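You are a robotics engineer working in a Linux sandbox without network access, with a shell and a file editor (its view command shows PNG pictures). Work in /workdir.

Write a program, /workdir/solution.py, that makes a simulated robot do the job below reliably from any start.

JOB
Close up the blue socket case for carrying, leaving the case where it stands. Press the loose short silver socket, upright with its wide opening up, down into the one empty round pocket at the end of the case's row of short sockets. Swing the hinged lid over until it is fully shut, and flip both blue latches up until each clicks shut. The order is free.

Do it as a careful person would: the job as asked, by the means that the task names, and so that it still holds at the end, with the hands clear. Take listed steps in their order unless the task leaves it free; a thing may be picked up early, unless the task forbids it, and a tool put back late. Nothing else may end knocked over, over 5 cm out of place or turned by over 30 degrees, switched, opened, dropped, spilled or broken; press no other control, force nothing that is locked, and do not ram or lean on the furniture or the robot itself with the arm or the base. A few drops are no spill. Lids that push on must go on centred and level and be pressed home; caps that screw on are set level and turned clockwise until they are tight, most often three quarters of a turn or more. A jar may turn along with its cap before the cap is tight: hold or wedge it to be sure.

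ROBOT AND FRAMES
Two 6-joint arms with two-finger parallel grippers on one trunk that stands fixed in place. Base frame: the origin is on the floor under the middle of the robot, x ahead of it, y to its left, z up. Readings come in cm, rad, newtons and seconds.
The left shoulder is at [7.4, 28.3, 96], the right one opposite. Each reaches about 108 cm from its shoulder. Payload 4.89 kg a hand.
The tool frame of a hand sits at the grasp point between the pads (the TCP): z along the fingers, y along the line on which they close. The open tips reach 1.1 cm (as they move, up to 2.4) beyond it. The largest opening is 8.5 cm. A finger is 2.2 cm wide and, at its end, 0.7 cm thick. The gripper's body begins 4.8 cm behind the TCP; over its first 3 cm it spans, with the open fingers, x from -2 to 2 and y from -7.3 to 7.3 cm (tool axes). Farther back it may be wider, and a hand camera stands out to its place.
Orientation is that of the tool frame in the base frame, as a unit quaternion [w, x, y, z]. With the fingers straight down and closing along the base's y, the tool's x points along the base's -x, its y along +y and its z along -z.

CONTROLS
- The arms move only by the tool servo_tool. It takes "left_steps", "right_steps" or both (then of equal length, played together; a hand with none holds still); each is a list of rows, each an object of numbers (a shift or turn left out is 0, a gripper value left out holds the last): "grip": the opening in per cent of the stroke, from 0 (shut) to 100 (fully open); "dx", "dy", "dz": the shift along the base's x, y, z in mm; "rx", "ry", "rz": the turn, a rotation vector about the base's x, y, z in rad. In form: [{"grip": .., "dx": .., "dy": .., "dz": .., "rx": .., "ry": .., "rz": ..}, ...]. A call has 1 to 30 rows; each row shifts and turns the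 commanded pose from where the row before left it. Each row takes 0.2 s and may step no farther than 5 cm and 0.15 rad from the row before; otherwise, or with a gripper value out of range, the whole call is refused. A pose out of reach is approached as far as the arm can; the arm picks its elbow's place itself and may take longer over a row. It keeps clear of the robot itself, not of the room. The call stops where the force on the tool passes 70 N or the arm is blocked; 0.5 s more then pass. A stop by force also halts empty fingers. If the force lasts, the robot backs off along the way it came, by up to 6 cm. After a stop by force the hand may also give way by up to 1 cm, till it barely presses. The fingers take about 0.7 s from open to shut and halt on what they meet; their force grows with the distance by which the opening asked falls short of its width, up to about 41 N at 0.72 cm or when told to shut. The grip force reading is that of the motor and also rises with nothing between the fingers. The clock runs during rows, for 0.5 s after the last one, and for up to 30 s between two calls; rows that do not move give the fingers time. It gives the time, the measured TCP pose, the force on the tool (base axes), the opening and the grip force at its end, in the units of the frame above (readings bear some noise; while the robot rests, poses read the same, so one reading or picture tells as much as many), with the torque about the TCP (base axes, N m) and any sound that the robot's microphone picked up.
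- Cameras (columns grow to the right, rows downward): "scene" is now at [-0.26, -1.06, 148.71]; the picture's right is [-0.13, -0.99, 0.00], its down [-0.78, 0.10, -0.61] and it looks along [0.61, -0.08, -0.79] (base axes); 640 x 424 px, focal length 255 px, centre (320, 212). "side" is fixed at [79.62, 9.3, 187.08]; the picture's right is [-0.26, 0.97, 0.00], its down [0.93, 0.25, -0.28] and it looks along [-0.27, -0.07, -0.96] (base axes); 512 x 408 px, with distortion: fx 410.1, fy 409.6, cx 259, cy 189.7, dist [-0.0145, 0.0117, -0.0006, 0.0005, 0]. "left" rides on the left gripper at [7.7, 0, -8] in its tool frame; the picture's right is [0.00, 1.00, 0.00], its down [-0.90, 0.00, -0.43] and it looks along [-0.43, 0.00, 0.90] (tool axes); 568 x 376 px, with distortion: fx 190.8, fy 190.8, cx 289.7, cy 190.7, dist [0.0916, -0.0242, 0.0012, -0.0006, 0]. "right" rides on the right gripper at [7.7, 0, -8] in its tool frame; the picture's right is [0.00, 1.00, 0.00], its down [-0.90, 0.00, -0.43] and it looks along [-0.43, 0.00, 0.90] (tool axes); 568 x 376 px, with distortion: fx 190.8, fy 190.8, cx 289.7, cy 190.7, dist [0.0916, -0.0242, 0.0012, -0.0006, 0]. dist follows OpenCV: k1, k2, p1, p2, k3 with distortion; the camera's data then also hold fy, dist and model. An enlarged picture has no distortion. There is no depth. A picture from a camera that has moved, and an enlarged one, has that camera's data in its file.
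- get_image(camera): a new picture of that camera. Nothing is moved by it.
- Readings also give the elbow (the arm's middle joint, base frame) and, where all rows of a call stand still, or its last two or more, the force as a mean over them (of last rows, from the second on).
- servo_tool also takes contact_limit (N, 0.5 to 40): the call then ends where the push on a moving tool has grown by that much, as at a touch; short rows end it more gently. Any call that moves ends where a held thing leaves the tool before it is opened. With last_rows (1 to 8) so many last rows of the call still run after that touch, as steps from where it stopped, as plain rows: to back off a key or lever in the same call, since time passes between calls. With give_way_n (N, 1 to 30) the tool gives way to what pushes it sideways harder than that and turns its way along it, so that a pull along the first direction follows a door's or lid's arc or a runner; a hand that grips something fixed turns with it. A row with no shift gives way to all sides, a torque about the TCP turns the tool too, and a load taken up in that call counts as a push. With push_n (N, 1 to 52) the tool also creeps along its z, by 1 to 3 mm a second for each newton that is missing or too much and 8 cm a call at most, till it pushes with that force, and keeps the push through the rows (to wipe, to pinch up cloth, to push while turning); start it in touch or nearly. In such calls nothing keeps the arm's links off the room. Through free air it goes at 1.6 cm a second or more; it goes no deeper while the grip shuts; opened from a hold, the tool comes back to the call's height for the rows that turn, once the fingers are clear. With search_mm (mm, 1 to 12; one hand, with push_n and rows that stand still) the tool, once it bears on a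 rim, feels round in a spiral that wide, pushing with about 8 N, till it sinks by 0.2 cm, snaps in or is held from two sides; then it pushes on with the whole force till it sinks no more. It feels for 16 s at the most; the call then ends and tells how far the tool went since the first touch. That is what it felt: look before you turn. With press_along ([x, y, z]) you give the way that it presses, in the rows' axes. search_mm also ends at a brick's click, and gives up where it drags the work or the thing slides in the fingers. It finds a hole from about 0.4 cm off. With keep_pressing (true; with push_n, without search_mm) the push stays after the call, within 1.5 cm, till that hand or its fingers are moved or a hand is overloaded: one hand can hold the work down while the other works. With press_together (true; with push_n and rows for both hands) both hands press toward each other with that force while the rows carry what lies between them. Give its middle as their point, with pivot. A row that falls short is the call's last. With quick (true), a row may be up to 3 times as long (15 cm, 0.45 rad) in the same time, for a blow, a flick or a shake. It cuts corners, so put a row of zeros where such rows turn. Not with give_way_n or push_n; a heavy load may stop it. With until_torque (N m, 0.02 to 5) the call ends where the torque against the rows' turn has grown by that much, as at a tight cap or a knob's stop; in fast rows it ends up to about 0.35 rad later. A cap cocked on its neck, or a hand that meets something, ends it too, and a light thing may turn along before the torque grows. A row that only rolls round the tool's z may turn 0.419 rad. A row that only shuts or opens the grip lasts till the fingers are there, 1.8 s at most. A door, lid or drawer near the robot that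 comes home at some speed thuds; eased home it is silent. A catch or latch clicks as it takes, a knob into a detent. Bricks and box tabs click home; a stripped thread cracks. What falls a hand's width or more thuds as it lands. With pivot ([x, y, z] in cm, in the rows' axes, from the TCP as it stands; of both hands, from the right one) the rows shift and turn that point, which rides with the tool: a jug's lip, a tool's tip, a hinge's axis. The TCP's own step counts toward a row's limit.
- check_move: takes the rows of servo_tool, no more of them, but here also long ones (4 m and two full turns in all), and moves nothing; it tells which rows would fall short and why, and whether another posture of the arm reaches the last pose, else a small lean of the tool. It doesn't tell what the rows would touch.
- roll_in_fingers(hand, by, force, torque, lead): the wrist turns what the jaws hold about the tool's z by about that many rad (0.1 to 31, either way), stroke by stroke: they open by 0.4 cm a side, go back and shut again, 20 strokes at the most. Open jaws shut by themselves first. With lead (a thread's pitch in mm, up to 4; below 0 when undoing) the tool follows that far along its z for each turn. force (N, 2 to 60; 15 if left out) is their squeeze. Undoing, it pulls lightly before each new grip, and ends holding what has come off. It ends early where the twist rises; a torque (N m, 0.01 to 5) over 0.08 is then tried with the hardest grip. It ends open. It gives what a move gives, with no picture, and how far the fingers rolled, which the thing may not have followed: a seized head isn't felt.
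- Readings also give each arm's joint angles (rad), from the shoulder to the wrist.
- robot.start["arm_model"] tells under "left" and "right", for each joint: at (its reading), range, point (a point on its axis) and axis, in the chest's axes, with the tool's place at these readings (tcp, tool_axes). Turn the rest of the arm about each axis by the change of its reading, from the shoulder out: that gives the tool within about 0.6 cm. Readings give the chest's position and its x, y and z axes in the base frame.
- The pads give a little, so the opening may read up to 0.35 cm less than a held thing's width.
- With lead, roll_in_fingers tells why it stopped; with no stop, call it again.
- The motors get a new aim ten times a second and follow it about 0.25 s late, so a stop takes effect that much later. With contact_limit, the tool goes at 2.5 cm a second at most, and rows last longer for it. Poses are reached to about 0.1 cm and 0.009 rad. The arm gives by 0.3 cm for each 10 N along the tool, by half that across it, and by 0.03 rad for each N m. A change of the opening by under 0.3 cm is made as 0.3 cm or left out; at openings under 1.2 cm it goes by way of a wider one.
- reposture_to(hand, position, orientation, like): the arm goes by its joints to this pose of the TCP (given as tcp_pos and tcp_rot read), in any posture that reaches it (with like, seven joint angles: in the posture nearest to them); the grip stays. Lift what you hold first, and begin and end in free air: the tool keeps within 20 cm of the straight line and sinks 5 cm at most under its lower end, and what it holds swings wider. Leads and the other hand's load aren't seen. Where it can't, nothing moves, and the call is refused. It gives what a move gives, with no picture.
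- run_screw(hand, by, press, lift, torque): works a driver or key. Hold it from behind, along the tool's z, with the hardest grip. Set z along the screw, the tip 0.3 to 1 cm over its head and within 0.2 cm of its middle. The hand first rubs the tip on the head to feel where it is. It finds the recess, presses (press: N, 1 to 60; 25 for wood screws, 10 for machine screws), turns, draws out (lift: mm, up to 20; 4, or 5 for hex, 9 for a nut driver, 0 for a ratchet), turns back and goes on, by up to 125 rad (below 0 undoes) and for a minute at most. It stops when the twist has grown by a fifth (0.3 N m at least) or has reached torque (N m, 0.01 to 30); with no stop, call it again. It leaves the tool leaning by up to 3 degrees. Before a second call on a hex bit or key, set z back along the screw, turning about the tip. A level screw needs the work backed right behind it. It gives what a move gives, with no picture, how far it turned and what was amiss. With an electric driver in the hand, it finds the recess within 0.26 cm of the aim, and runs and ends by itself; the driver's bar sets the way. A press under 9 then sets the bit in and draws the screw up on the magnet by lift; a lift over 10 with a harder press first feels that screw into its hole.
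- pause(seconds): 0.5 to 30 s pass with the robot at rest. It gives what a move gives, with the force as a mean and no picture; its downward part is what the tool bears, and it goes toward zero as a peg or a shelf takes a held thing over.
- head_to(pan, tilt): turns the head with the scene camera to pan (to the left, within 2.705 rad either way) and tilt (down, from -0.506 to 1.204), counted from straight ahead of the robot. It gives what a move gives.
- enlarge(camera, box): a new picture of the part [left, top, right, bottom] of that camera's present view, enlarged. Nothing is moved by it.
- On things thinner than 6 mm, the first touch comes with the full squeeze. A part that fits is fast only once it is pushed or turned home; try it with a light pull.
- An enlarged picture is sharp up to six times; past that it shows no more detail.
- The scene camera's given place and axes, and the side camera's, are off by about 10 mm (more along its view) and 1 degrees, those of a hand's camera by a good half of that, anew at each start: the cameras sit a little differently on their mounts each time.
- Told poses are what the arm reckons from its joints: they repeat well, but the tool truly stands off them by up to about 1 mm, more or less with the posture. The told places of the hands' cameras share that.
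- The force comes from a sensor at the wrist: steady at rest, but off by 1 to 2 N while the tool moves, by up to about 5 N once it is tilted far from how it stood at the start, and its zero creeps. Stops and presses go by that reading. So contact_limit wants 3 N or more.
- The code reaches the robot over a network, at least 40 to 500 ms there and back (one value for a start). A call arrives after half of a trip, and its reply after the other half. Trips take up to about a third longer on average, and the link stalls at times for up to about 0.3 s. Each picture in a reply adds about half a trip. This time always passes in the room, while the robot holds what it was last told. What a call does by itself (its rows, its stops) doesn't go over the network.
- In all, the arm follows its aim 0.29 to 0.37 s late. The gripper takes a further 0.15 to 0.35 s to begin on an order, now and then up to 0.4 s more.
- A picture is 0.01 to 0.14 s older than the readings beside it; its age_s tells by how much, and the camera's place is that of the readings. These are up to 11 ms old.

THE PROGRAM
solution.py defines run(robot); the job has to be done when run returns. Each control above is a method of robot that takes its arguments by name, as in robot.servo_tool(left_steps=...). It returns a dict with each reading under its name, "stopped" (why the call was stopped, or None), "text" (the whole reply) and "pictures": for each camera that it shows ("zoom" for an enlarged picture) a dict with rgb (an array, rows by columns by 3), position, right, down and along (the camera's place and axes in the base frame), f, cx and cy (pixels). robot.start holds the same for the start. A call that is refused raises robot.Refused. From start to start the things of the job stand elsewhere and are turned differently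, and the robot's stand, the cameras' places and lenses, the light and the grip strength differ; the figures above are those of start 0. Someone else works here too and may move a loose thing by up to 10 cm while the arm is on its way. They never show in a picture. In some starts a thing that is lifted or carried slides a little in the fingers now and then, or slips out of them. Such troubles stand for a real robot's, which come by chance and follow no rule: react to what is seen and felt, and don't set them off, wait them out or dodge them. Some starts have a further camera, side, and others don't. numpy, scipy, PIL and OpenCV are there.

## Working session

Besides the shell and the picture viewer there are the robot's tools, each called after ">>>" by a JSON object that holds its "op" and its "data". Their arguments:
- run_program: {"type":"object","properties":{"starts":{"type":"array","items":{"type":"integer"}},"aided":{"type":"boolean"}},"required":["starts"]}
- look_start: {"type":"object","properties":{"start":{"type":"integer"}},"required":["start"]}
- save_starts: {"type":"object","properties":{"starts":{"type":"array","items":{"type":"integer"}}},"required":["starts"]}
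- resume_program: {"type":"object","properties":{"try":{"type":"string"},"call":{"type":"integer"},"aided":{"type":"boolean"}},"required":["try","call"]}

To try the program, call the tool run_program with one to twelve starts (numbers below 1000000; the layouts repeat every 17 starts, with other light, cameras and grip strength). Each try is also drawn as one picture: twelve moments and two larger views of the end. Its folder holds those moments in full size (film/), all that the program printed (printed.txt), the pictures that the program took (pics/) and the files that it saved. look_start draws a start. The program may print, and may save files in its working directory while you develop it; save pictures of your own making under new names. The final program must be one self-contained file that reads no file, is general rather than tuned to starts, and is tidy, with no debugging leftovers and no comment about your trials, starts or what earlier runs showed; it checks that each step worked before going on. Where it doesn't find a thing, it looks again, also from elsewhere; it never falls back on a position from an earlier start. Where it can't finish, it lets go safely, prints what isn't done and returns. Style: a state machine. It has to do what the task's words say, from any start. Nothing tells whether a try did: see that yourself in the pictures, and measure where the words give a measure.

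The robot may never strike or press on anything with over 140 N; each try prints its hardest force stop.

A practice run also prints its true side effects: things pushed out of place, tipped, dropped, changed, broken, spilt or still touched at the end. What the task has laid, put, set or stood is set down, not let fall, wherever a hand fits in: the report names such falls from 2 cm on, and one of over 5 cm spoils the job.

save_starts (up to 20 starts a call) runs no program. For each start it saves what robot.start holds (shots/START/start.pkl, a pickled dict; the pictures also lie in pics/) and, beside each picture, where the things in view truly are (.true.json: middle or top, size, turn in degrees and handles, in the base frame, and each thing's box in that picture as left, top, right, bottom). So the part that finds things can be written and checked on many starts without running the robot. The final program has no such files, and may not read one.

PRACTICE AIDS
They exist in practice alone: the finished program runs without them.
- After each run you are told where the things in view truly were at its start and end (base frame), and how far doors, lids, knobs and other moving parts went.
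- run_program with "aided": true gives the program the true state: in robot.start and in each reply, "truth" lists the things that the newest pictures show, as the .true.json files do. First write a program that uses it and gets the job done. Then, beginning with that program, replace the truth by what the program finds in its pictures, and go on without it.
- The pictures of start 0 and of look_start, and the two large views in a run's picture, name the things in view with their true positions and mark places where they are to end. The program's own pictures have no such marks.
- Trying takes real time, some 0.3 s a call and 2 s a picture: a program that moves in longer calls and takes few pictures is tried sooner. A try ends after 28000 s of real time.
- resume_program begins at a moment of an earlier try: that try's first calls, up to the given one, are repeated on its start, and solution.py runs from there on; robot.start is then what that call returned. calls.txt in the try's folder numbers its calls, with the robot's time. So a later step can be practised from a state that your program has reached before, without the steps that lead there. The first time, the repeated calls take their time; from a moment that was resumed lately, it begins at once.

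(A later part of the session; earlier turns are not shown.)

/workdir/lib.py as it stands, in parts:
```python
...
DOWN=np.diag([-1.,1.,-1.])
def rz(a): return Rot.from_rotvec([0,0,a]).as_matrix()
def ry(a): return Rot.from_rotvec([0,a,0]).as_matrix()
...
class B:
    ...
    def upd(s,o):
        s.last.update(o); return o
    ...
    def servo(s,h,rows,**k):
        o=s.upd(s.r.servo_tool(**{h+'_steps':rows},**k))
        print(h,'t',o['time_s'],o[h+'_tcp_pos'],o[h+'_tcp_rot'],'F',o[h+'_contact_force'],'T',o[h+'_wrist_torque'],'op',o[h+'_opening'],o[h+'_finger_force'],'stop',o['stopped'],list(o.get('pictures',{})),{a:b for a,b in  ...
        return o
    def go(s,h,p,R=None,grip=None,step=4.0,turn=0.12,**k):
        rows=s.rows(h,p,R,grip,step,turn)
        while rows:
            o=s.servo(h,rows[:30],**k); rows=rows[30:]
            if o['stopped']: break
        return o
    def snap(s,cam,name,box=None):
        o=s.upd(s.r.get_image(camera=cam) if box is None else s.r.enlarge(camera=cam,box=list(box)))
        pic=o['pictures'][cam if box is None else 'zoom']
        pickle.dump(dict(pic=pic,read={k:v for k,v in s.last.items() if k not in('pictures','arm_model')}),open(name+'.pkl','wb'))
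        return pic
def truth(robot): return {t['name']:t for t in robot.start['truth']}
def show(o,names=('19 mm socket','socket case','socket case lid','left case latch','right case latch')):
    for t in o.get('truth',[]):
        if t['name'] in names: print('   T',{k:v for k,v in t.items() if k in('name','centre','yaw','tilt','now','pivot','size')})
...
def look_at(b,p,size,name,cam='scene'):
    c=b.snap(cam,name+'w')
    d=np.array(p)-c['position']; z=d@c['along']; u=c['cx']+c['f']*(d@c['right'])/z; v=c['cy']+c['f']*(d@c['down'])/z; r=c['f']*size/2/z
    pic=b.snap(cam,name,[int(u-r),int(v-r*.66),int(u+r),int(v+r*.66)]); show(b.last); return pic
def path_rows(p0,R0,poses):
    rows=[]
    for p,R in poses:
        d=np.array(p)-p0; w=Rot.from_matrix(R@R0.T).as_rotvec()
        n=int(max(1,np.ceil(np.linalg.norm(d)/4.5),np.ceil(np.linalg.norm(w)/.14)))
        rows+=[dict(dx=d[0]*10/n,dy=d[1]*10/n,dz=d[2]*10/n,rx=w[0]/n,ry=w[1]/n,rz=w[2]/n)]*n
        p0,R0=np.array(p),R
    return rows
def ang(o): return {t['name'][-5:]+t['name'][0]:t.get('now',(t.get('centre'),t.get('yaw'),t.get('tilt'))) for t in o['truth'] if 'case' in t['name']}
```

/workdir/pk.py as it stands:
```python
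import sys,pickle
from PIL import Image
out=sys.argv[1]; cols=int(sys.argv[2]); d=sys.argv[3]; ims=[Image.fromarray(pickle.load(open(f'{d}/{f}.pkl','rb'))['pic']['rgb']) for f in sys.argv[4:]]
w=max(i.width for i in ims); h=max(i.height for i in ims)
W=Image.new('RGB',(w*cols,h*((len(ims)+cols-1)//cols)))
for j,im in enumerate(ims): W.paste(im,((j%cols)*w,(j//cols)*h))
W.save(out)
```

>>> {"op": "resume_program", "data": {"try": "006_start0", "call": 77, "aided": true}}

```text
start 0: the program ran to its end; ended at 140 s after 39 calls; force stops 0; side effects: none; picture: runs/007_start0/film.png
truly, at the start (base frame, cm): 19 mm socket middle [73.7, -32.2, 79.3], turned -90.0 degrees; 19 mm socket pocket top [70.6, 2.4, 78.6], turned -47.0 degrees; socket case lid middle [81.3, 13.2, 84.0], turned to 147.7 degrees (shut 0.0, open 181.0); left case latch middle [53.4, 22.0, 79.4], turned to 80.8 degrees (shut 0.0, open 85.0); right case latch middle [53.5, 4.0, 79.4], turned to 80.8 degrees (shut 0.0, open 85.0)
truly, at the end (base frame, cm): socket case lid middle [64.2, 13.0, 82.6], turned to -0.0 degrees (shut 0.0, open 181.0); left case latch middle [55.1, 22.1, 81.1], turned to 0.0 degrees (shut 0.0, open 85.0); right case latch middle [55.4, 4.1, 81.1], turned to 0.1 degrees (shut 0.0, open 85.0); 13 mm deep socket middle [65.5, 9.5, 79.6], turned -90.0 degrees; 12 mm deep socket middle [65.5, 11.8, 79.7], turned -90.0 degrees; 14 mm deep socket middle [65.5, 6.9, 79.7], turned -89.0 degrees; 13 mm socket middle [70.6, 11.7, 79.9], turned -89.0 degrees; 11 mm deep socket middle [65.5, 14.4, 79.7], turned -89.0 degrees; 15 mm deep socket middle [65.5, 4.5, 79.8], turned -89.0 degrees; socket case middle [64.3, 13.2, 79.3], turned -89.0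 degrees; 12 mm socket middle [70.5, 14.4, 79.9], turned -89.0 degrees; 10 mm deep socket middle [65.5, 16.8, 79.6], turned -90.0 degrees; 11 mm socket middle [70.5, 17.0, 79.9], turned -89.0 degrees; 9 mm deep socket middle [65.4, 19.3, 79.7], turned -89.0 degrees; 10 mm socket middle [70.5, 19.5, 79.9], turned -89.0 degrees; 9 mm socket middle [70.4, 22.0, 79.9], turned -89.0 degrees
truly, parts that move: socket case lid turns from 0 (shut) to 181 (open) degrees: 147.7 at the start, -0 to 147.7 on the way, -0 at the end; left case latch turns from 0 (shut) to 85 (open) degrees: 80.8 at the start, 0 to 81 on the way, 0 at the end; right case latch turns from 0 (shut) to 85 (open) degrees: 80.8 at the start, 0.1 to 81.1 on the way, 0.1 at the end
.8] [0.421, -0.002, 0.907, -0.001] F [0.2, 0.0, 1.7] T [0.09, 0.18, -0.02] op 0.0 31.8 stop None [] {}
left t 130.8 [51.55, 3.97, 82.04] [0.421, 0.002, 0.907, -0.002] F [0.1, 0.5, 0.7] T [0.02, 0.12, -0.07] op 0.0 31.8 stop None [] {}
{'e lids': -0.0, 'latchl': 0.0, 'latchr': 26.4, ' cases': ([64.3, 13.2, 79.3], -89.0, 0)}
left t 132.1 [51.78, 3.98, 82.03] [0.421, 0.002, 0.907, -0.002] F [0.2, 0.3, 1.2] T [0.02, 0.14, -0.09] op 0.0 32.1 stop None [] {}
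[-2.4, -1.1, 18.8]
left t 133.2 [51.94, 3.97, 82.05] [0.421, 0.002, 0.907, -0.002] F [-0.4, 0.0, 1.2] T [0.07, 0.09, -0.05] op 0.0 32.0 stop None [] {}
[-2.5, -1.3, 19.2]
left t 134.2 [52.11, 3.92, 82.09] [0.421, 0.002, 0.907, -0.002] F [0.1, 0.0, 1.1] T [0.08, 0.11, -0.04] op 0.0 32.2 stop None [] {}
[-2.9, -0.8, 19.2]
left t 135.3 [52.35, 3.96, 82.01] [0.421, 0.002, 0.907, -0.002] F [0.3, 0.3, 1.5] T [0.03, 0.14, -0.06] op 0.0 32.2 stop None [] {}
   >> heard: click
[-2.8, -1.0, 18.9]
{'e lids': -0.0, 'latchl': 0.0, 'latchr': 0.1, ' cases': ([64.3, 13.2, 79.3], -89.0, 0)}
left t 136.6 [48.38, 3.99, 82.04] [0.422, 0.002, 0.907, -0.002] F [1.3, 0.5, 1.3] T [0.03, 0.24, -0.08] op 0.0 31.9 stop None [] {}
   T {'name': '19 mm socket', 'centre': [70.7, 2.4, 79.9], 'size': [2.7, 2.7, 2.6], 'yaw': -90.0, 'tilt': 0}
   T {'name': 'socket case lid', 'centre': [64.2, 13.0, 82.6], 'pivot': [73.0, 13.3, 80.8], 'now': -0.0}
   T {'name': 'left case latch', 'centre': [55.1, 22.1, 81.1], 'pivot': [55.2, 22.1, 79.2], 'now': 0.0}
   T {'name': 'right case latch', 'centre': [55.4, 4.1, 81.1], 'pivot': [55.5, 4.1, 79.2], 'now': 0.1}
   T {'name': 'socket case', 'centre': [64.3, 13.2, 79.3], 'size': [26.6, 17.0, 2.6], 'yaw': -89.0, 'tilt': 0}
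right t 138.1 [66.03, 10.02, 90.83] [0.001, 0.002, 0.989, 0.149] F [0.6, -0.2, -0.7] T [0.04, 0.09, 0.02] op 0.0 32.8 stop None [] {}
   T {'name': '19 mm socket', 'centre': [70.7, 2.4, 79.9], 'size': [2.7, 2.7, 2.6], 'yaw': -90.0, 'tilt': 0}
   T {'name': 'socket case lid', 'centre': [64.2, 13.0, 82.6], 'pivot': [73.0, 13.3, 80.8], 'now': -0.0}
   T {'name': 'left case latch', 'centre': [55.1, 22.1, 81.1], 'pivot': [55.3, 22.1, 79.2], 'now': 0.0}
   T {'name': 'right case latch', 'centre': [55.4, 4.1, 81.1], 'pivot': [55.5, 4.1, 79.2], 'now': 0.1}
   T {'name': 'socket case', 'centre': [64.3, 13.2, 79.3], 'size': [26.6, 17.0, 2.6], 'yaw': -89.0, 'tilt': 0}
left t 139.7 [44.03, 12.97, 87.94] [0.424, 0.001, 0.906, 0.001] F [0.6, 0.1, 1.3] T [0.06, 0.17, -0.05] op 0.0 32.5 stop None [] {}
```

```bash
cd /workdir; grep -v '   T {' runs/007_start0/printed.txt | cut -c1-170 | head -80;  python3 pk.py pics/a.png 2 runs/007_start0 k00 k01 k3 k4
```

```text
left t 101.7 [48.07, 26.03, 100.0] [0.247, -0.001, 0.969, 0.0] F [0.1, -0.3, 0.6] T [0.11, 0.04, 0.01] op 0.0 32.7 stop None [] {}
right t 103.3 [65.98, 10.04, 90.06] [0.001, -0.002, 0.989, 0.15] F [1.0, 0.4, 0.5] T [-0.08, 0.14, 0.04] op 0.0 32.4 stop None [] {}
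right t 108.0 [66.03, 9.98, 86.04] [0.001, -0.002, 0.989, 0.15] F [0.5, 0.3, 0.2] T [-0.08, 0.08, 0.0] op 0.0 32.3 stop None [] {}
right t 109.3 [66.03, 9.97, 85.89] [0.001, -0.002, 0.988, 0.152] F [-3.8, -2.2, 19.2] T [-0.04, 0.21, 0.01] op 0.0 32.2 stop None [] {}
left t 111.0 [46.16, 22.0, 83.79] [0.421, -0.002, 0.907, 0.001] F [0.7, -0.8, 1.6] T [0.15, 0.21, 0.08] op 0.0 32.7 stop None [] {}
left t 112.1 [46.1, 21.94, 77.71] [0.424, 0.004, 0.906, 0.003] F [0.9, 0.0, 1.7] T [0.08, 0.25, 0.0] op 0.0 32.5 stop None [] {}
left t 113.5 [50.17, 22.07, 77.78] [0.424, -0.002, 0.906, 0.0] F [1.0, -0.1, 1.6] T [0.09, 0.24, 0.0] op 0.0 32.5 stop None [] {}
left t 116.2 [51.39, 21.96, 82.0] [0.421, 0.002, 0.907, -0.002] F [0.0, -0.1, 0.7] T [0.09, 0.11, -0.01] op 0.0 32.7 stop None [] {}
{'e lids': -0.0, 'latchl': 25.5, 'latchr': 81.0, ' cases': ([64.2, 13.2, 79.3], -89.0, 0)}
left t 117.5 [51.56, 21.95, 82.0] [0.421, 0.002, 0.907, -0.002] F [0.1, 0.2, 1.3] T [0.05, 0.18, -0.06] op 0.0 32.2 stop None [] {}
[-3.4, -1.6, 19.4]
left t 118.6 [51.79, 21.96, 82.08] [0.421, 0.002, 0.907, -0.002] F [0.1, 0.3, 1.0] T [0.06, 0.15, -0.04] op 0.0 32.2 stop None [] {}
[-3.5, -1.5, 19.4]
left t 119.7 [51.96, 21.91, 82.01] [0.421, 0.002, 0.907, -0.002] F [-0.1, 0.7, 1.1] T [0.0, 0.11, -0.1] op 0.0 32.8 stop None [] {}
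[-3.4, -1.4, 19.0]
left t 120.7 [52.17, 21.95, 82.03] [0.421, 0.002, 0.907, -0.002] F [0.4, 0.3, 1.0] T [0.06, 0.12, -0.05] op 0.0 32.2 stop None [] {}
   >> heard: click
[-3.1, -1.4, 19.2]
{'e lids': -0.0, 'latchl': 0.1, 'latchr': 81.0, ' cases': ([64.2, 13.2, 79.3], -89.0, 0)}
left t 122.0 [48.24, 21.99, 82.05] [0.421, 0.002, 0.907, -0.002] F [1.3, -0.1, 0.8] T [0.08, 0.22, -0.02] op 0.0 32.2 stop None [] {}
left t 124.8 [46.39, 4.01, 83.68] [0.421, -0.002, 0.907, -0.001] F [1.0, 0.5, 1.7] T [0.03, 0.24, -0.09] op 0.0 32.4 stop None [] {}
left t 125.9 [46.34, 4.01, 77.73] [0.425, 0.0, 0.905, 0.003] F [0.7, 0.4, 1.5] T [0.03, 0.21, -0.04] op 0.0 32.0 stop None [] {}
left t 128.1 [50.33, 4.0, 77.8] [0.421, -0.002, 0.907, -0.001] F [0.2, 0.0, 1.7] T [0.09, 0.18, -0.02] op 0.0 31.8 stop None [] {}
left t 130.8 [51.55, 3.97, 82.04] [0.421, 0.002, 0.907, -0.002] F [0.1, 0.5, 0.7] T [0.02, 0.12, -0.07] op 0.0 31.8 stop None [] {}
{'e lids': -0.0, 'latchl': 0.0, 'latchr': 26.4, ' cases': ([64.3, 13.2, 79.3], -89.0, 0)}
left t 132.1 [51.78, 3.98, 82.03] [0.421, 0.002, 0.907, -0.002] F [0.2, 0.3, 1.2] T [0.02, 0.14, -0.09] op 0.0 32.1 stop None [] {}
[-2.4, -1.1, 18.8]
left t 133.2 [51.94, 3.97, 82.05] [0.421, 0.002, 0.907, -0.002] F [-0.4, 0.0, 1.2] T [0.07, 0.09, -0.05] op 0.0 32.0 stop None [] {}
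[-2.5, -1.3, 19.2]
left t 134.2 [52.11, 3.92, 82.09] [0.421, 0.002, 0.907, -0.002] F [0.1, 0.0, 1.1] T [0.08, 0.11, -0.04] op 0.0 32.2 stop None [] {}
[-2.9, -0.8, 19.2]
left t 135.3 [52.35, 3.96, 82.01] [0.421, 0.002, 0.907, -0.002] F [0.3, 0.3, 1.5] T [0.03, 0.14, -0.06] op 0.0 32.2 stop None [] {}
   >> heard: click
[-2.8, -1.0, 18.9]
{'e lids': -0.0, 'latchl': 0.0, 'latchr': 0.1, ' cases': ([64.3, 13.2, 79.3], -89.0, 0)}
left t 136.6 [48.38, 3.99, 82.04] [0.422, 0.002, 0.907, -0.002] F [1.3, 0.5, 1.3] T [0.03, 0.24, -0.08] op 0.0 31.9 stop None [] {}
right t 138.1 [66.03, 10.02, 90.83] [0.001, 0.002, 0.989, 0.149] F [0.6, -0.2, -0.7] T [0.04, 0.09, 0.02] op 0.0 32.8 stop None [] {}
left t 139.7 [44.03, 12.97, 87.94] [0.424, 0.001, 0.906, 0.001] F [0.6, 0.1, 1.3] T [0.06, 0.17, -0.05] op 0.0 32.5 stop None [] {}
```

View /workdir/pics/a.png

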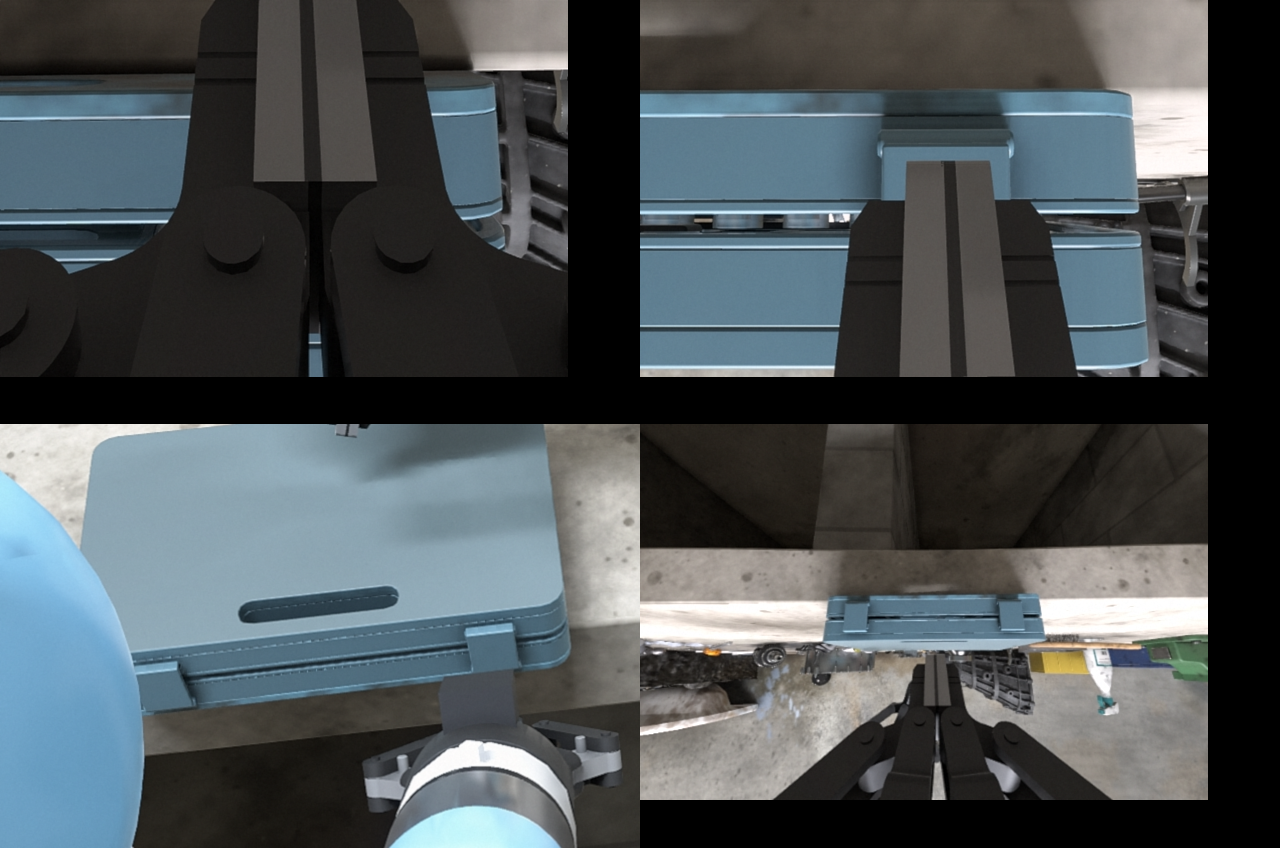

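```bash
cd /workdir; cat > kin.py <<'E'
import numpy as np,pickle
from scipy.spatial.transform import Rotation as Rot
from lib import rx,ry,rz,DOWN
AM=pickle.load(open('/workdir/shots/0/start.pkl','rb'))['arm_model']
J=[0,1,3,4,5,6]
def fk(h,q):
    m=AM[h]; R=np.eye(3); t=np.array([0,0,96.]); P=[];A=[]
    for j,a in zip(J,q):
        p=np.array(m['point'][j]); ax=np.array(m['axis'][j]); ax=ax/np.linalg.norm(ax)
        P.append(R@p+t); A.append(R@ax)
        Q=Rot.from_rotvec(ax*(a-m['at'][j])).as_matrix()
        t=t+R@(p-Q@p); R=R@Q
    return R@m['tcp']+t,R@np.array(m['tool_axes']).T,np.array(P),np.array(A)
def q0(h): return np.array(AM[h]['at'])[J]
def ik(h,p,R,q):
    q=q.copy(); rg=np.array(AM[h]['range'])[J]
    for i in range(80):
        a,B,P,A=fk(h,q); e=np.r_[p-a,20*Rot.from_matrix(R@B.T).as_rotvec()]
        if np.linalg.norm(e)<.01: break
        Jm=np.vstack([np.cross(A,a-P).T,20*A.T])
        d=np.linalg.solve(Jm.T@Jm+1*np.eye(6),Jm.T@e); d*=min(1,.2/np.abs(d).max())
        q=np.clip(q+d,rg[:,0],rg[:,1])
    return q,np.linalg.norm(e)
def glide(h,q,p,R,n=8):
    a,B,_,_=fk(h,q); w=Rot.from_matrix(R@B.T).as_rotvec()
    for k in range(1,n+1): q,e=ik(h,a+(p-a)*k/n,Rot.from_rotvec(w*k/n).as_matrix()@B,q)
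    return q,e
E
cat > t1.py <<'E'
from kin import *
np.set_printoptions(precision=2,suppress=True,linewidth=150)
def pose(H,th,r0=12.5):
    a=np.interp(th,[0,60,110,150],[0,0.1,.25,.25]); b=np.interp(th,[0,30,90,150],[1,.8,.5,.32])
    t=np.radians(th); r=np.array([-np.cos(t),0,np.sin(t)]); n=np.array([np.sin(t),0,np.cos(t)])
    z=np.array([a,1,-b]); z/=np.linalg.norm(z); y=n-(n@z)*z; y/=np.linalg.norm(y); y=y
    R=np.array([np.cross(y,z),y,z]).T
    return H+r0*r+1.5*n,R
for H in ([72.9,-.2,80.8],[82.9,4.8,80.8],[82.9,-5.2,80.8],[72.9,-5.2,80.8]):
  for flip in (0,1):
    H=np.array(H); q,e=glide('right',q0('right'),H+[0,-10,18],DOWN); print(H,flip)
    for th in (148,120,90,60,30,0):
        p,R=pose(H,th)
        if flip: R=R@rz(np.pi)
        q,e=glide('right',q,p,R); _,_,P,_=fk('right',q)
        print(th,q,round(e,2),'w1',P[3],'w2',P[4],'w3',P[5],'cam',p+R@[7.7,0,-8],'al',round(np.degrees(np.arcsin(-R[:,2]@[np.sin(np.radians(th)),0,np.cos(np.radians(th))]))))
  if H[0]>80: break
E
python3 t1.py
```

```text
[72.9 -0.2 80.8] 0
148 [0.08 1.15 1.19 3.12 0.44 3.05] 6.77 w1 [ 72.75 -35.82  86.37] w2 [ 71.71 -23.17  86.37] w3 [ 81.03 -13.34  90.44] cam [88.97 -7.9  92.64] al -22
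120 [0.09 0.95 1.38 3.03 0.5  2.76] 0.0 w1 [ 68.56 -35.38  93.4 ] w2 [ 67.36 -22.74  93.4 ] w3 [ 77.25 -13.    96.12] cam [ 82.4   -5.69 100.33] al -22
90 [0.11 0.77 1.58 2.89 0.54 2.09] 0.0 w1 [ 63.17 -35.09  98.86] w2 [ 61.8  -22.47  98.86] w3 [ 72.02 -12.72  99.56] cam [ 73.06  -3.81 103.71] al -10
60 [0.13 0.64 1.72 2.71 0.61 1.49] 0.0 w1 [ 58.29 -34.26 102.15] w2 [ 56.6  -21.68 102.15] w3 [ 66.77 -12.07 100.08] cam [ 64.    -2.86 102.41] al 11
30 [0.17 0.6  1.84 2.71 0.7  0.96] 0.01 w1 [ 54.45 -33.2  100.87] w2 [ 52.36 -20.68 100.87] w3 [ 62.28 -11.29  97.21] cam [56.42 -3.32 96.86] al 31
0 [0.2  0.66 1.87 2.73 0.81 0.28] 0.0 w1 [ 53.31 -31.7   97.46] w2 [ 50.79 -19.26  97.46] w3 [ 60.41 -10.24  92.34] cam [52.7  -5.86 87.96] al 45
[72.9 -0.2 80.8] 1
148 [0.08 1.15 1.19 3.13 0.44 0.26] 0.0 w1 [ 72.75 -35.81  86.33] w2 [ 71.71 -23.16  86.33] w3 [ 81.02 -13.33  90.44] cam [75.92 -7.3  84.49] al -22
120 [ 0.09  0.95  1.38  3.03  0.5  -0.38] 0.0 w1 [ 68.56 -35.38  93.41] w2 [ 67.36 -22.73  93.41] w3 [ 77.25 -13.    96.13] cam [74.89 -9.14 87.33] al -22
90 [ 0.11  0.77  1.58  2.89  0.54 -1.05] 0.0 w1 [ 63.17 -35.09  98.87] w2 [ 61.8  -22.46  98.87] w3 [ 72.02 -12.72  99.57] cam [ 73.06 -10.7   89.94] al -10
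60 [ 0.13  0.64  1.72  2.71  0.61 -1.65] 0.0 w1 [ 58.29 -34.26 102.15] w2 [ 56.59 -21.67 102.15] w3 [ 66.76 -12.06 100.09] cam [ 70.56 -10.91  91.03] al 11
30 [ 0.17  0.6   1.84  2.71  0.7  -2.18] 0.01 w1 [ 54.44 -33.2  100.88] w2 [ 52.35 -20.68 100.88] w3 [ 62.27 -11.28  97.22] cam [68.61 -9.56 89.82] al 31
0 [ 0.2   0.66  1.87  2.73  0.81 -2.86] 0.0 w1 [ 53.3  -31.7   97.46] w2 [ 50.78 -19.26  97.46] w3 [ 60.39 -10.24  92.34] cam [68.1  -5.86 87.96] al 45
[82.9  4.8 80.8] 0
148 [0.13 1.47 0.49 2.81 0.48 3.05] 8.26 w1 [ 83.89 -31.04  85.92] w2 [ 82.24 -18.45  85.92] w3 [91.03 -8.34 90.44] cam [98.97 -2.9  92.64] al -22
120 [0.14 1.21 0.84 2.81 0.54 2.84] 0.0 w1 [ 79.65 -30.62  92.91] w2 [ 77.83 -18.05  92.91] w3 [87.25 -8.   96.12] cam [ 92.4   -0.69 100.33] al -22
90 [0.16 1.   1.12 2.73 0.57 2.17] 0.0 w1 [ 74.23 -30.38  98.28] w2 [ 72.22 -17.84  98.28] w3 [82.02 -7.72 99.56] cam [ 83.06   1.19 103.71] al -10
60 [0.18 0.86 1.32 2.58 0.63 1.57] 0.0 w1 [ 69.22 -29.58 101.55] w2 [ 66.9  -17.09 101.55] w3 [ 76.77  -7.07 100.08] cam [ 74.     2.14 102.41] al 11
30 [0.21 0.81 1.46 2.58 0.72 1.03] 0.01 w1 [ 65.27 -28.51 100.37] w2 [ 62.59 -16.09 100.37] w3 [72.28 -6.29 97.21] cam [66.42  1.68 96.86] al 31
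0 [0.24 0.84 1.5  2.57 0.81 0.34] 0.0 w1 [ 64.01 -26.97  97.08] w2 [ 60.97 -14.64  97.08] w3 [70.41 -5.24 92.34] cam [62.7  -0.86 87.96] al 45
[82.9  4.8 80.8] 1
148 [0.13 1.47 0.49 2.81 0.48 0.33] 0.0 w1 [ 83.89 -31.02  85.88] w2 [ 82.23 -18.44  85.88] w3 [91.01 -8.33 90.44] cam [85.92 -2.3  84.49] al -22
120 [ 0.14  1.21  0.84  2.81  0.54 -0.3 ] 0.0 w1 [ 79.66 -30.62  92.92] w2 [ 77.83 -18.05  92.92] w3 [87.25 -8.   96.13] cam [84.89 -4.14 87.33] al -22
90 [ 0.16  1.    1.12  2.73  0.57 -0.97] 0.0 w1 [ 74.23 -30.37  98.29] w2 [ 72.22 -17.83  98.29] w3 [82.02 -7.72 99.57] cam [83.06 -5.7  89.94] al -10
60 [ 0.18  0.86  1.32  2.58  0.63 -1.58] 0.0 w1 [ 69.21 -29.57 101.56] w2 [ 66.9  -17.09 101.56] w3 [ 76.76  -7.06 100.09] cam [80.56 -5.91 91.03] al 11
30 [ 0.21  0.81  1.46  2.58  0.72 -2.11] 0.01 w1 [ 65.26 -28.5  100.37] w2 [ 62.58 -16.09 100.37] w3 [72.27 -6.28 97.22] cam [78.61 -4.56 89.82] al 31
0 [ 0.24  0.84  1.5   2.57  0.81 -2.81] 0.0 w1 [ 63.99 -26.97  97.08] w2 [ 60.95 -14.64  97.08] w3 [70.39 -5.24 92.34] cam [78.1  -0.86 87.96] al 45
```

```bash
cd /workdir; cat >> lib.py <<'E'
CAM=np.array([7.7,0,-8.])
def view_pose(target,dist,R,lead=0.14):
    d=R@np.array([-np.sin(lead),0,np.cos(lead)])
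    return np.array(target)-dist*d-R@CAM
def zoom(b,h,pts,name):
    p,R=b.pose(h); c=p+R@CAM; M=R@np.array([[0,1,0],[-.9025,0,-.4307],[-.4307,0,.9025]]).T
    q=(np.array(pts)-c)@M; uv=q[:,:2]/q[:,2:]*190.8+[289.7,190.7]
    lo=np.maximum(uv.min(0),0); hi=np.minimum(uv.max(0),[568,376])
    return b.snap(h,name,[int(lo[0]),int(lo[1]),int(hi[0]),int(hi[1])])
def cube(p,r): return [np.array(p)+[x,y,0] for x in(-r,r) for y in(-r,r)]
def ext(w): return 2.38-(5.715-np.sqrt(5.715**2-max(w/2-0.5,0)**2))
def fork(H,th,w,side,d,r0=12.5):
    a=np.interp(th,[0,60,110],[0,0,.1]); bb=np.interp(th,[10,60,110],[1,.5,.45])
    t=np.radians(th); r=np.array([-np.cos(t),0,np.sin(t)]); n=np.array([np.sin(t),0,np.cos(t)])
    z=np.array([a,1,-bb]); z/=np.linalg.norm(z); y=n-(n@z)*z; y/=np.linalg.norm(y)
    R=np.array([np.cross(-y,z),-y,z]).T
    edge=H+r0*r+n*(3.0 if side>0 else 0.2)
    return edge-(ext(w)-d)*z-side*w/2*y,R
def tr(b,cam='side'):
    return {t['name']:t for t in b.upd(b.r.get_image(camera=cam))['truth']}
E
cat lib.py > solution.py; cat >> solution.py <<'E'
def run(robot):
    b=B(robot); T=truth(robot); h='right'
    P=np.array(T['19 mm socket pocket']['top']); O=P-[70.6,2.4,78.6]
    S=np.array(T['19 mm socket']['centre']) if '19 mm socket' in T else O+[80,-20,79.3]
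    b.go('left',[45,42,120],DOWN)
    C=O+[66,13,80.6]
    box=[O+[x,y,80.6] for x in(51,74) for y in(-2,28)]
    for k,(yaw,tilt) in enumerate(((0,0.1),(0.9,0.35),(-0.6,0.05))):
        R=rz(yaw)@ry(-tilt)@DOWN
        b.go(h,view_pose(C,27,R),R); b.servo(h,[{}]); b.snap(h,'cw%d'%k); zoom(b,h,box+([O+[88,y,90] for y in(-1,27)] if k==1 else []),'cz%d'%k)
    R=ry(-0.15)@DOWN
    b.go(h,view_pose(O+[78,-20,78],34,R),R); b.snap(h,'sw'); b.snap(h,'sz',[140,20,440,220]); show(b.last,['19 mm socket'])
    S=np.array(truth_of(b,S))
    far=np.hypot(S[0]-6,S[1]+42); tilt=float(np.arcsin(np.clip((far-87)/22,0,.55))); yaw=np.arctan2(S[1]+42,S[0]-6)*(tilt>0)
    R=rz(yaw)@ry(-tilt)@DOWN
    for it in range(3):
        b.go(h,S+[0,0,1.3]-8*R[:,2],R,grip=62); b.servo(h,[{}]); zoom(b,h,cube(S,5),'sc%d'%it); show(b.last,['19 mm socket'])
        S2=np.array(truth_of(b,S)); mv=np.linalg.norm(S2-S); S=S2
        if mv<.3: break
    G=S+[0,0,0.1]-2.36*R[:,2]
    b.go(h,G-3*R[:,2],R); b.go(h,G,R,step=1.5); b.servo(h,[dict(grip=0)]); zoom(b,h,cube(S+[0,0,1],2.5),'h0'); show(b.last,['19 mm socket'])
    off=G-S
    for k,q in enumerate((S+[0,0,1.3],np.array([P[0],P[1]-6,80.6]),np.array([P[0],P[1]-6,82.8]),np.array([P[0],P[1],82.8]))):
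        o=b.go(h,q+off,R,step=1.5)
        if k in(0,1,3) or o['stopped']:
            zoom(b,h,cube(b.pose(h)[0]-off,3.5),'h%d'%(k+1)); show(b.last,['19 mm socket']); print('want',q)
        if o['stopped'] or o['right_opening']<2:
            print('LOST'); b.go(h,b.pose(h)[0]+[0,0,10],R,grip=100); b.snap(h,'lost'); show(b.last,['19 mm socket']); return
    b.go(h,P+[0,0,2.7]+off,R,contact_limit=6); b.servo(h,[dict(grip=42)]); b.go(h,P+[0,0,12],R); zoom(b,h,cube(P,5),'seat'); show(b.last,['19 mm socket'])
    H=O+[72.9,-0.2,80.8]
    def sweep(ps,**k):
        rows=path_rows(*b.pose(h),ps)
        while rows: o=b.servo(h,rows[:30],**k); rows=rows[30:]
    p,R=fork(H,151,5.5,1,2.5); b.go(h,p+[-4,-6,8],R,grip=5.5/.085); b.go(h,p+[0,-5,0],R); b.go(h,p,R,contact_limit=4)
    sweep([fork(H,t,5.5,1,2.5) for t in np.linspace(150,104,14)]); b.servo(h,[dict(grip=3.7/.085)])
    sweep([fork(H,t,3.7,-1,2.2) for t in np.linspace(95,65,10)]); print('lid',tr(b)['socket case lid']['now']); b.servo(h,[dict(grip=7/.085)])
    sweep([fork(H,t,7,-1,np.interp(t,[7,50],[1.1,2.2])) for t in np.linspace(55,7,16)]); print('lid',tr(b)['socket case lid']['now'])
    look_at(b,H+[-10,0,2],16,'lid0','scene')
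    p,R=fork(H,0,7,-1,0)
    sweep([(p+[0,dl,-0.25+dl],R) for dl in np.linspace(0.7,-0.3,11)]); print(ang(robot.get_image(camera='side')))
    b.go(h,p+[0,-8,4],R)
def truth_of(b,S):
    for t in b.last['truth']:
        if t['name']=='19 mm socket': return t['centre']
    return S
E
```

```text
(no output)
```

>>> {"op": "run_program", "data": {"starts": [0,1], "aided": true}}

```text
start 0: the program ran to its end; ended at 63 s after 49 calls; force stops 0; side effects: none; picture: runs/008_start0/film.png
truly, at the start (base frame, cm): 19 mm socket middle [73.7, -32.2, 79.3], turned -90.0 degrees; 19 mm socket pocket top [70.6, 2.4, 78.6], turned -47.0 degrees; socket case lid middle [81.3, 13.2, 84.0], turned to 147.7 degrees (shut 0.0, open 181.0); left case latch middle [53.4, 22.0, 79.4], turned to 80.8 degrees (shut 0.0, open 85.0); right case latch middle [53.5, 4.0, 79.4], turned to 80.8 degrees (shut 0.0, open 85.0)
truly, at the end (base frame, cm): 19 mm socket middle [70.7, 2.4, 79.9], turned -90.0 degrees; 19 mm socket pocket top [70.7, 2.4, 78.6], turned -47.0 degrees; socket case lid middle [64.2, 13.0, 82.6], turned to -0.0 degrees (shut 0.0, open 181.0); left case latch middle [53.4, 22.0, 79.4], turned to 80.9 degrees (shut 0.0, open 85.0); right case latch middle [53.6, 4.0, 79.4], turned to 80.9 degrees (shut 0.0, open 85.0); universal joint middle [65.5, 2.1, 79.7], turned -89.0 degrees; 15 mm deep socket middle [65.5, 4.5, 79.8], turned -89.0 degrees; 14 mm deep socket middle [65.5, 6.9, 79.7], turned -89.0 degrees; 17 mm socket middle [70.6, 5.8, 79.9], turned -89.0 degrees; 13 mm deep socket middle [65.5, 9.5, 79.7], turned -91.0 degrees; 14 mm socket middle [70.6, 8.9, 79.9], turned -89.0 degrees; 12 mm deep socket middle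 [65.5, 11.8, 79.7], turned -90.0 degrees; socket case middle [64.2, 13.2, 79.3], turned -89.0 degrees; 13 mm socket middle [70.6, 11.7, 79.9], turned -89.0 degrees; 11 mm deep socket middle [65.4, 14.3, 79.7], turned -89.0 degrees; 12 mm socket middle [70.5, 14.4, 79.9], turned -89.0 degrees
truly, parts that move: socket case lid turns from 0 (shut) to 181 (open) degrees: 147.7 at the start, -0 to 147.7 on the way, -0 at the end; left case latch turns from 0 (shut) to 85 (open) degrees: 80.8 at the start, 80.8 to 80.9 on the way, 80.9 at the end; right case latch turns from 0 (shut) to 85 (open) degrees: 80.8 at the start, 80.8 to 80.9 on the way, 80.9 at the end; fourth gear turns from 0 (shut) to 360 (open) degrees: 0.5 at the start, 0.5 to 0.5 on the way, 0.5 at the end; synchro sleeve slides from -5 (shut) to 5 (open) mm: 0.1 at the start, 0.1 to 0.1 on the way, 0.1 at the end; third gear turns from 0 (shut) to 360 (open) degrees: 0.3 at the start, 0.3 to 0.3 on the way, 0.3 at the end
t': 0}
want [70.6  2.4 82.8]
right t 33.5 [70.64, 2.37, 83.82] [0.002, 0.0, 1.0, -0.001] F [0.6, 0.3, -0.2] T [-0.03, 0.09, 0.0] op 2.72 41.0 stop None [] {}
right t 34.8 [70.64, 2.37, 83.83] [0.002, 0.0, 1.0, -0.001] F [0.5, 0.3, 0.1] T [-0.03, 0.07, 0.01] op 3.65 0.0 stop None [] {}
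right t 35.9 [70.65, 2.39, 90.6] [-0.003, 0.0, 1.0, 0.0] F [-0.1, 0.1, -0.2] T [-0.02, -0.03, -0.03] op 3.65 0.0 stop None [] {}
   T {'name': '19 mm socket', 'centre': [70.6, 2.3, 79.9], 'size': [2.7, 2.7, 2.6], 'yaw': -90.0, 'tilt': 0}
right t 39.8 [79.92, -4.45, 94.07] [0.174, -0.188, 0.818, 0.514] F [1.1, 0.2, 0.3] T [-0.1, 0.0, 0.08] op 5.53 0.0 stop None [] {}
right t 41.9 [84.0, -3.65, 86.21] [0.178, -0.191, 0.816, 0.516] F [1.1, 0.0, -0.4] T [-0.02, 0.0, 0.08] op 5.53 0.1 stop None [] {}
right t 44.7 [84.03, 1.4, 86.1] [0.173, -0.188, 0.817, 0.517] F [1.2, -0.8, -0.1] T [0.0, 0.0, 0.1] op 5.53 0.1 stop None [] {}
right t 48.2 [76.25, 0.8, 92.45] [0.364, -0.505, 0.673, 0.4] F [3.0, -0.5, 0.4] T [-0.14, 0.06, 0.18] op 5.57 0.8 stop None [] {}
right t 49.5 [76.23, 0.79, 92.48] [0.364, -0.504, 0.673, 0.4] F [2.9, -0.6, 0.0] T [-0.03, 0.06, 0.19] op 3.76 0.8 stop None [] {}
right t 52.4 [69.5, 0.07, 92.81] [-0.442, 0.707, -0.47, -0.289] F [1.6, 0.6, -0.6] T [-0.07, 0.06, 0.19] op 3.76 0.3 stop None [] {}
lid 64.3
right t 54.0 [69.5, 0.08, 92.8] [-0.442, 0.707, -0.47, -0.289] F [1.3, 0.6, -0.6] T [-0.08, 0.03, 0.14] op 7.05 0.0 stop None [] {}
right t 58.1 [61.17, 1.91, 85.29] [-0.382, 0.92, -0.082, -0.033] F [0.4, -1.9, -2.0] T [-0.01, 0.07, 0.09] op 7.09 1.5 stop None [] {}
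lid 7.2
   T {'name': '19 mm socket', 'centre': [70.7, 2.4, 79.9], 'size': [2.7, 2.7, 2.6], 'yaw': -90.0, 'tilt': 0}
   T {'name': 'socket case lid', 'centre': [64.5, 13.0, 83.7], 'pivot': [72.9, 13.3, 80.8], 'now': 7.2}
   T {'name': 'left case latch', 'centre': [53.4, 22.0, 79.4], 'pivot': [55.2, 22.1, 79.2], 'now': 80.9}
   T {'name': 'right case latch', 'centre': [53.6, 4.0, 79.4], 'pivot': [55.4, 4.1, 79.2], 'now': 80.9}
   T {'name': 'socket case', 'centre': [64.2, 13.2, 79.3], 'size': [26.6, 17.0, 2.6], 'yaw': -89.0, 'tilt': 0}
right t 61.5 [60.36, 0.87, 84.02] [-0.381, 0.925, -0.001, 0.003] F [0.9, 0.7, 0.0] T [-0.1, 0.07, 0.04] op 7.05 0.1 stop None [] {}
   >> heard: thud
{'e lids': -0.0, 'latchl': 80.9, 'latchr': 80.9, ' cases': ([64.2, 13.2, 79.3], -89.0, 0)}
right t 63.0 [60.39, -6.82, 88.55] [-0.383, 0.924, 0.0, -0.001] F [1.3, -0.3, 0.3] T [-0.05, 0.11, 0.08] op 7.05 0.1 stop None [] {}

start 1: the program ran to its end; ended at 59 s after 49 calls; force stops 0; side effects: none; picture: runs/008_start1/film.png
truly, at the start (base frame, cm): 19 mm socket middle [93.7, -13.6, 79.3], turned 174.0 degrees; 19 mm socket pocket top [80.6, 2.4, 78.6], turned -47.0 degrees; socket case lid middle [91.3, 13.2, 84.0], turned to 147.7 degrees (shut 0.0, open 181.0); left case latch middle [63.4, 22.0, 79.4], turned to 80.8 degrees (shut 0.0, open 85.0); right case latch middle [63.5, 4.0, 79.4], turned to 80.8 degrees (shut 0.0, open 85.0)
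truly, at the end (base frame, cm): 19 mm socket middle [80.6, 2.5, 79.9], turned 179.0 degrees; 19 mm socket pocket top [80.6, 2.4, 78.6], turned -47.0 degrees; socket case lid middle [74.2, 13.0, 82.6], turned to -0.0 degrees (shut 0.0, open 181.0); left case latch middle [63.3, 22.0, 79.4], turned to 80.9 degrees (shut 0.0, open 85.0); right case latch middle [63.6, 4.0, 79.4], turned to 80.9 degrees (shut 0.0, open 85.0); universal joint middle [75.4, 2.1, 79.7], turned -89.0 degrees; 15 mm deep socket middle [75.5, 4.5, 79.8], turned -89.0 degrees; 14 mm deep socket middle [75.4, 6.9, 79.7], turned -89.0 degrees; 13 mm deep socket middle [75.5, 9.5, 79.7], turned -91.0 degrees; 12 mm deep socket middle [75.4, 11.9, 79.7], turned -90.0 degrees; socket case middle [74.2, 13.2, 79.3], turned -89.0 degrees; 13 mm socket middle [80.5, 11.7, 79.9], turned -89.0 degrees; 11 mm deep socket middle [75.4, 14.4, 79.7], turned -89.0 degrees; 12 mm socket middle [80.5, 14.4, 79.9], turned -89.0 degrees; 10 mm deep socket middle [75.4, 16.8, 79.7], turned -90.0 degrees; 11 mm socket middle [80.5, 17.0, 79.9], turned -89.0 degrees
truly, parts that move: socket case lid turns from 0 (shut) to 181 (open) degrees: 147.7 at the start, -0 to 147.7 on the way, -0 at the end; left case latch turns from 0 (shut) to 85 (open) degrees: 80.8 at the start, 80.8 to 80.9 on the way, 80.9 at the end; right case latch turns from 0 (shut) to 85 (open) degrees: 80.8 at the start, 80.8 to 80.9 on the way, 80.9 at the end; fourth gear turns from 0 (shut) to 360 (open) degrees: 0.5 at the start, 0.5 to 0.5 on the way, 0.5 at the end
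[80.6  2.4 82.8]
right t 31.0 [80.09, 2.27, 83.67] [0.118, -0.154, 0.981, 0.02] F [1.3, -0.7, 0.3] T [0.07, 0.19, 0.03] op 2.68 32.3 stop None [] {}
right t 32.3 [80.09, 2.27, 83.67] [0.118, -0.154, 0.981, 0.02] F [1.1, -0.6, 0.8] T [0.06, 0.16, 0.03] op 3.6 0.0 stop None [] {}
right t 33.5 [80.57, 2.32, 90.58] [0.117, -0.154, 0.981, 0.017] F [0.3, -0.6, -0.4] T [0.06, 0.04, 0.01] op 3.6 0.0 stop None [] {}
   T {'name': '19 mm socket', 'centre': [80.6, 2.5, 79.9], 'size': [2.7, 2.7, 2.6], 'yaw': 179.0, 'tilt': 0}
right t 36.2 [90.09, -4.58, 94.1] [0.173, -0.19, 0.818, 0.515] F [1.9, -2.6, -2.4] T [0.42, 0.07, 0.21] op 5.53 0.0 stop None [] {}
right t 37.5 [93.9, -3.51, 86.15] [0.177, -0.189, 0.817, 0.516] F [2.2, -2.3, -1.5] T [0.29, 0.08, 0.24] op 5.53 0.1 stop None [] {}
right t 40.4 [94.0, 1.38, 86.13] [0.174, -0.187, 0.817, 0.517] F [1.6, -3.1, -2.6] T [0.49, 0.03, 0.17] op 5.53 0.1 stop None [] {}
right t 43.9 [86.22, 0.72, 92.43] [0.366, -0.506, 0.672, 0.398] F [2.4, -2.6, -1.9] T [0.32, 0.1, 0.2] op 5.53 0.4 stop None [] {}
right t 45.4 [86.24, 0.71, 92.44] [0.364, -0.509, 0.669, 0.4] F [3.0, -3.4, -2.3] T [0.47, 0.07, 0.21] op 3.76 1.0 stop None [] {}
right t 48.3 [79.5, 0.1, 92.87] [-0.441, 0.704, -0.475, -0.289] F [0.8, -2.7, -2.4] T [0.42, 0.06, 0.1] op 3.73 0.2 stop None [] {}
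lid 64.2
right t 49.7 [79.5, 0.1, 92.85] [-0.441, 0.704, -0.475, -0.289] F [0.7, -3.0, -2.7] T [0.44, 0.04, 0.09] op 7.04 0.4 stop None [] {}
right t 53.8 [71.15, 1.88, 85.21] [-0.382, 0.92, -0.079, -0.034] F [0.4, -1.4, -3.3] T [0.23, 0.03, 0.03] op 7.04 0.3 stop None [] {}
lid 7.3
   T {'name': '19 mm socket', 'centre': [80.6, 2.5, 79.9], 'size': [2.7, 2.7, 2.6], 'yaw': 179.0, 'tilt': 0}
   T {'name': 'socket case lid', 'centre': [74.5, 13.0, 83.7], 'pivot': [82.9, 13.3, 80.8], 'now': 7.4}
   T {'name': 'left case latch', 'centre': [63.3, 22.0, 79.4], 'pivot': [65.2, 22.1, 79.2], 'now': 80.9}
   T {'name': 'right case latch', 'centre': [63.6, 4.0, 79.4], 'pivot': [65.4, 4.1, 79.2], 'now': 80.9}
   T {'name': 'socket case', 'centre': [74.2, 13.2, 79.3], 'size': [26.6, 17.0, 2.6], 'yaw': -89.0, 'tilt': 0}
right t 57.3 [70.37, 0.95, 84.11] [-0.382, 0.924, 0.0, 0.002] F [0.8, -1.3, -1.6] T [0.26, 0.07, 0.04] op 7.04 0.1 stop None [] {}
   >> heard: thud
{'e lids': -0.0, 'latchl': 80.9, 'latchr': 80.9, ' cases': ([74.2, 13.2, 79.3], -89.0, 0)}
right t 59.0 [70.38, -6.87, 88.57] [-0.383, 0.924, 0.001, 0.0] F [1.0, -1.9, -2.0] T [0.37, 0.09, 0.05] op 7.04 0.1 stop None [] {}
```

```bash
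cd /workdir; tail -7 runs/008_start0/calls.txt; cp solution.py collect.py; cat lib.py > solution.py; cat >> solution.py <<'E'
def run(robot):
    b=B(robot); h='right'; H=np.array([72.9,-0.2,80.8])
    p,R=fork(H,0,7,-1,0)
    b.go('left',[46,0,88],ry(-0.9)@DOWN)
    for dl in np.arange(0.8,-0.45,-0.1):
        b.go(h,p+[0,dl,-0.25+dl],R); print(round(dl,2),'lid',tr(b)['socket case lid']['now'])
        if abs(dl-.4)<.01: look_at(b,[60,0,81],7,'w0','left'); b.snap(h,'w1',[230,170,400,290])
    print(ang(robot.get_image(camera='side')))
E
```

```text
43 58.1 s servo_tool
44 58.1 s get_image
45 58.3 s get_image
46 58.4 s enlarge
47 61.5 s servo_tool
48 61.6 s get_image
49 63.0 s servo_tool
```

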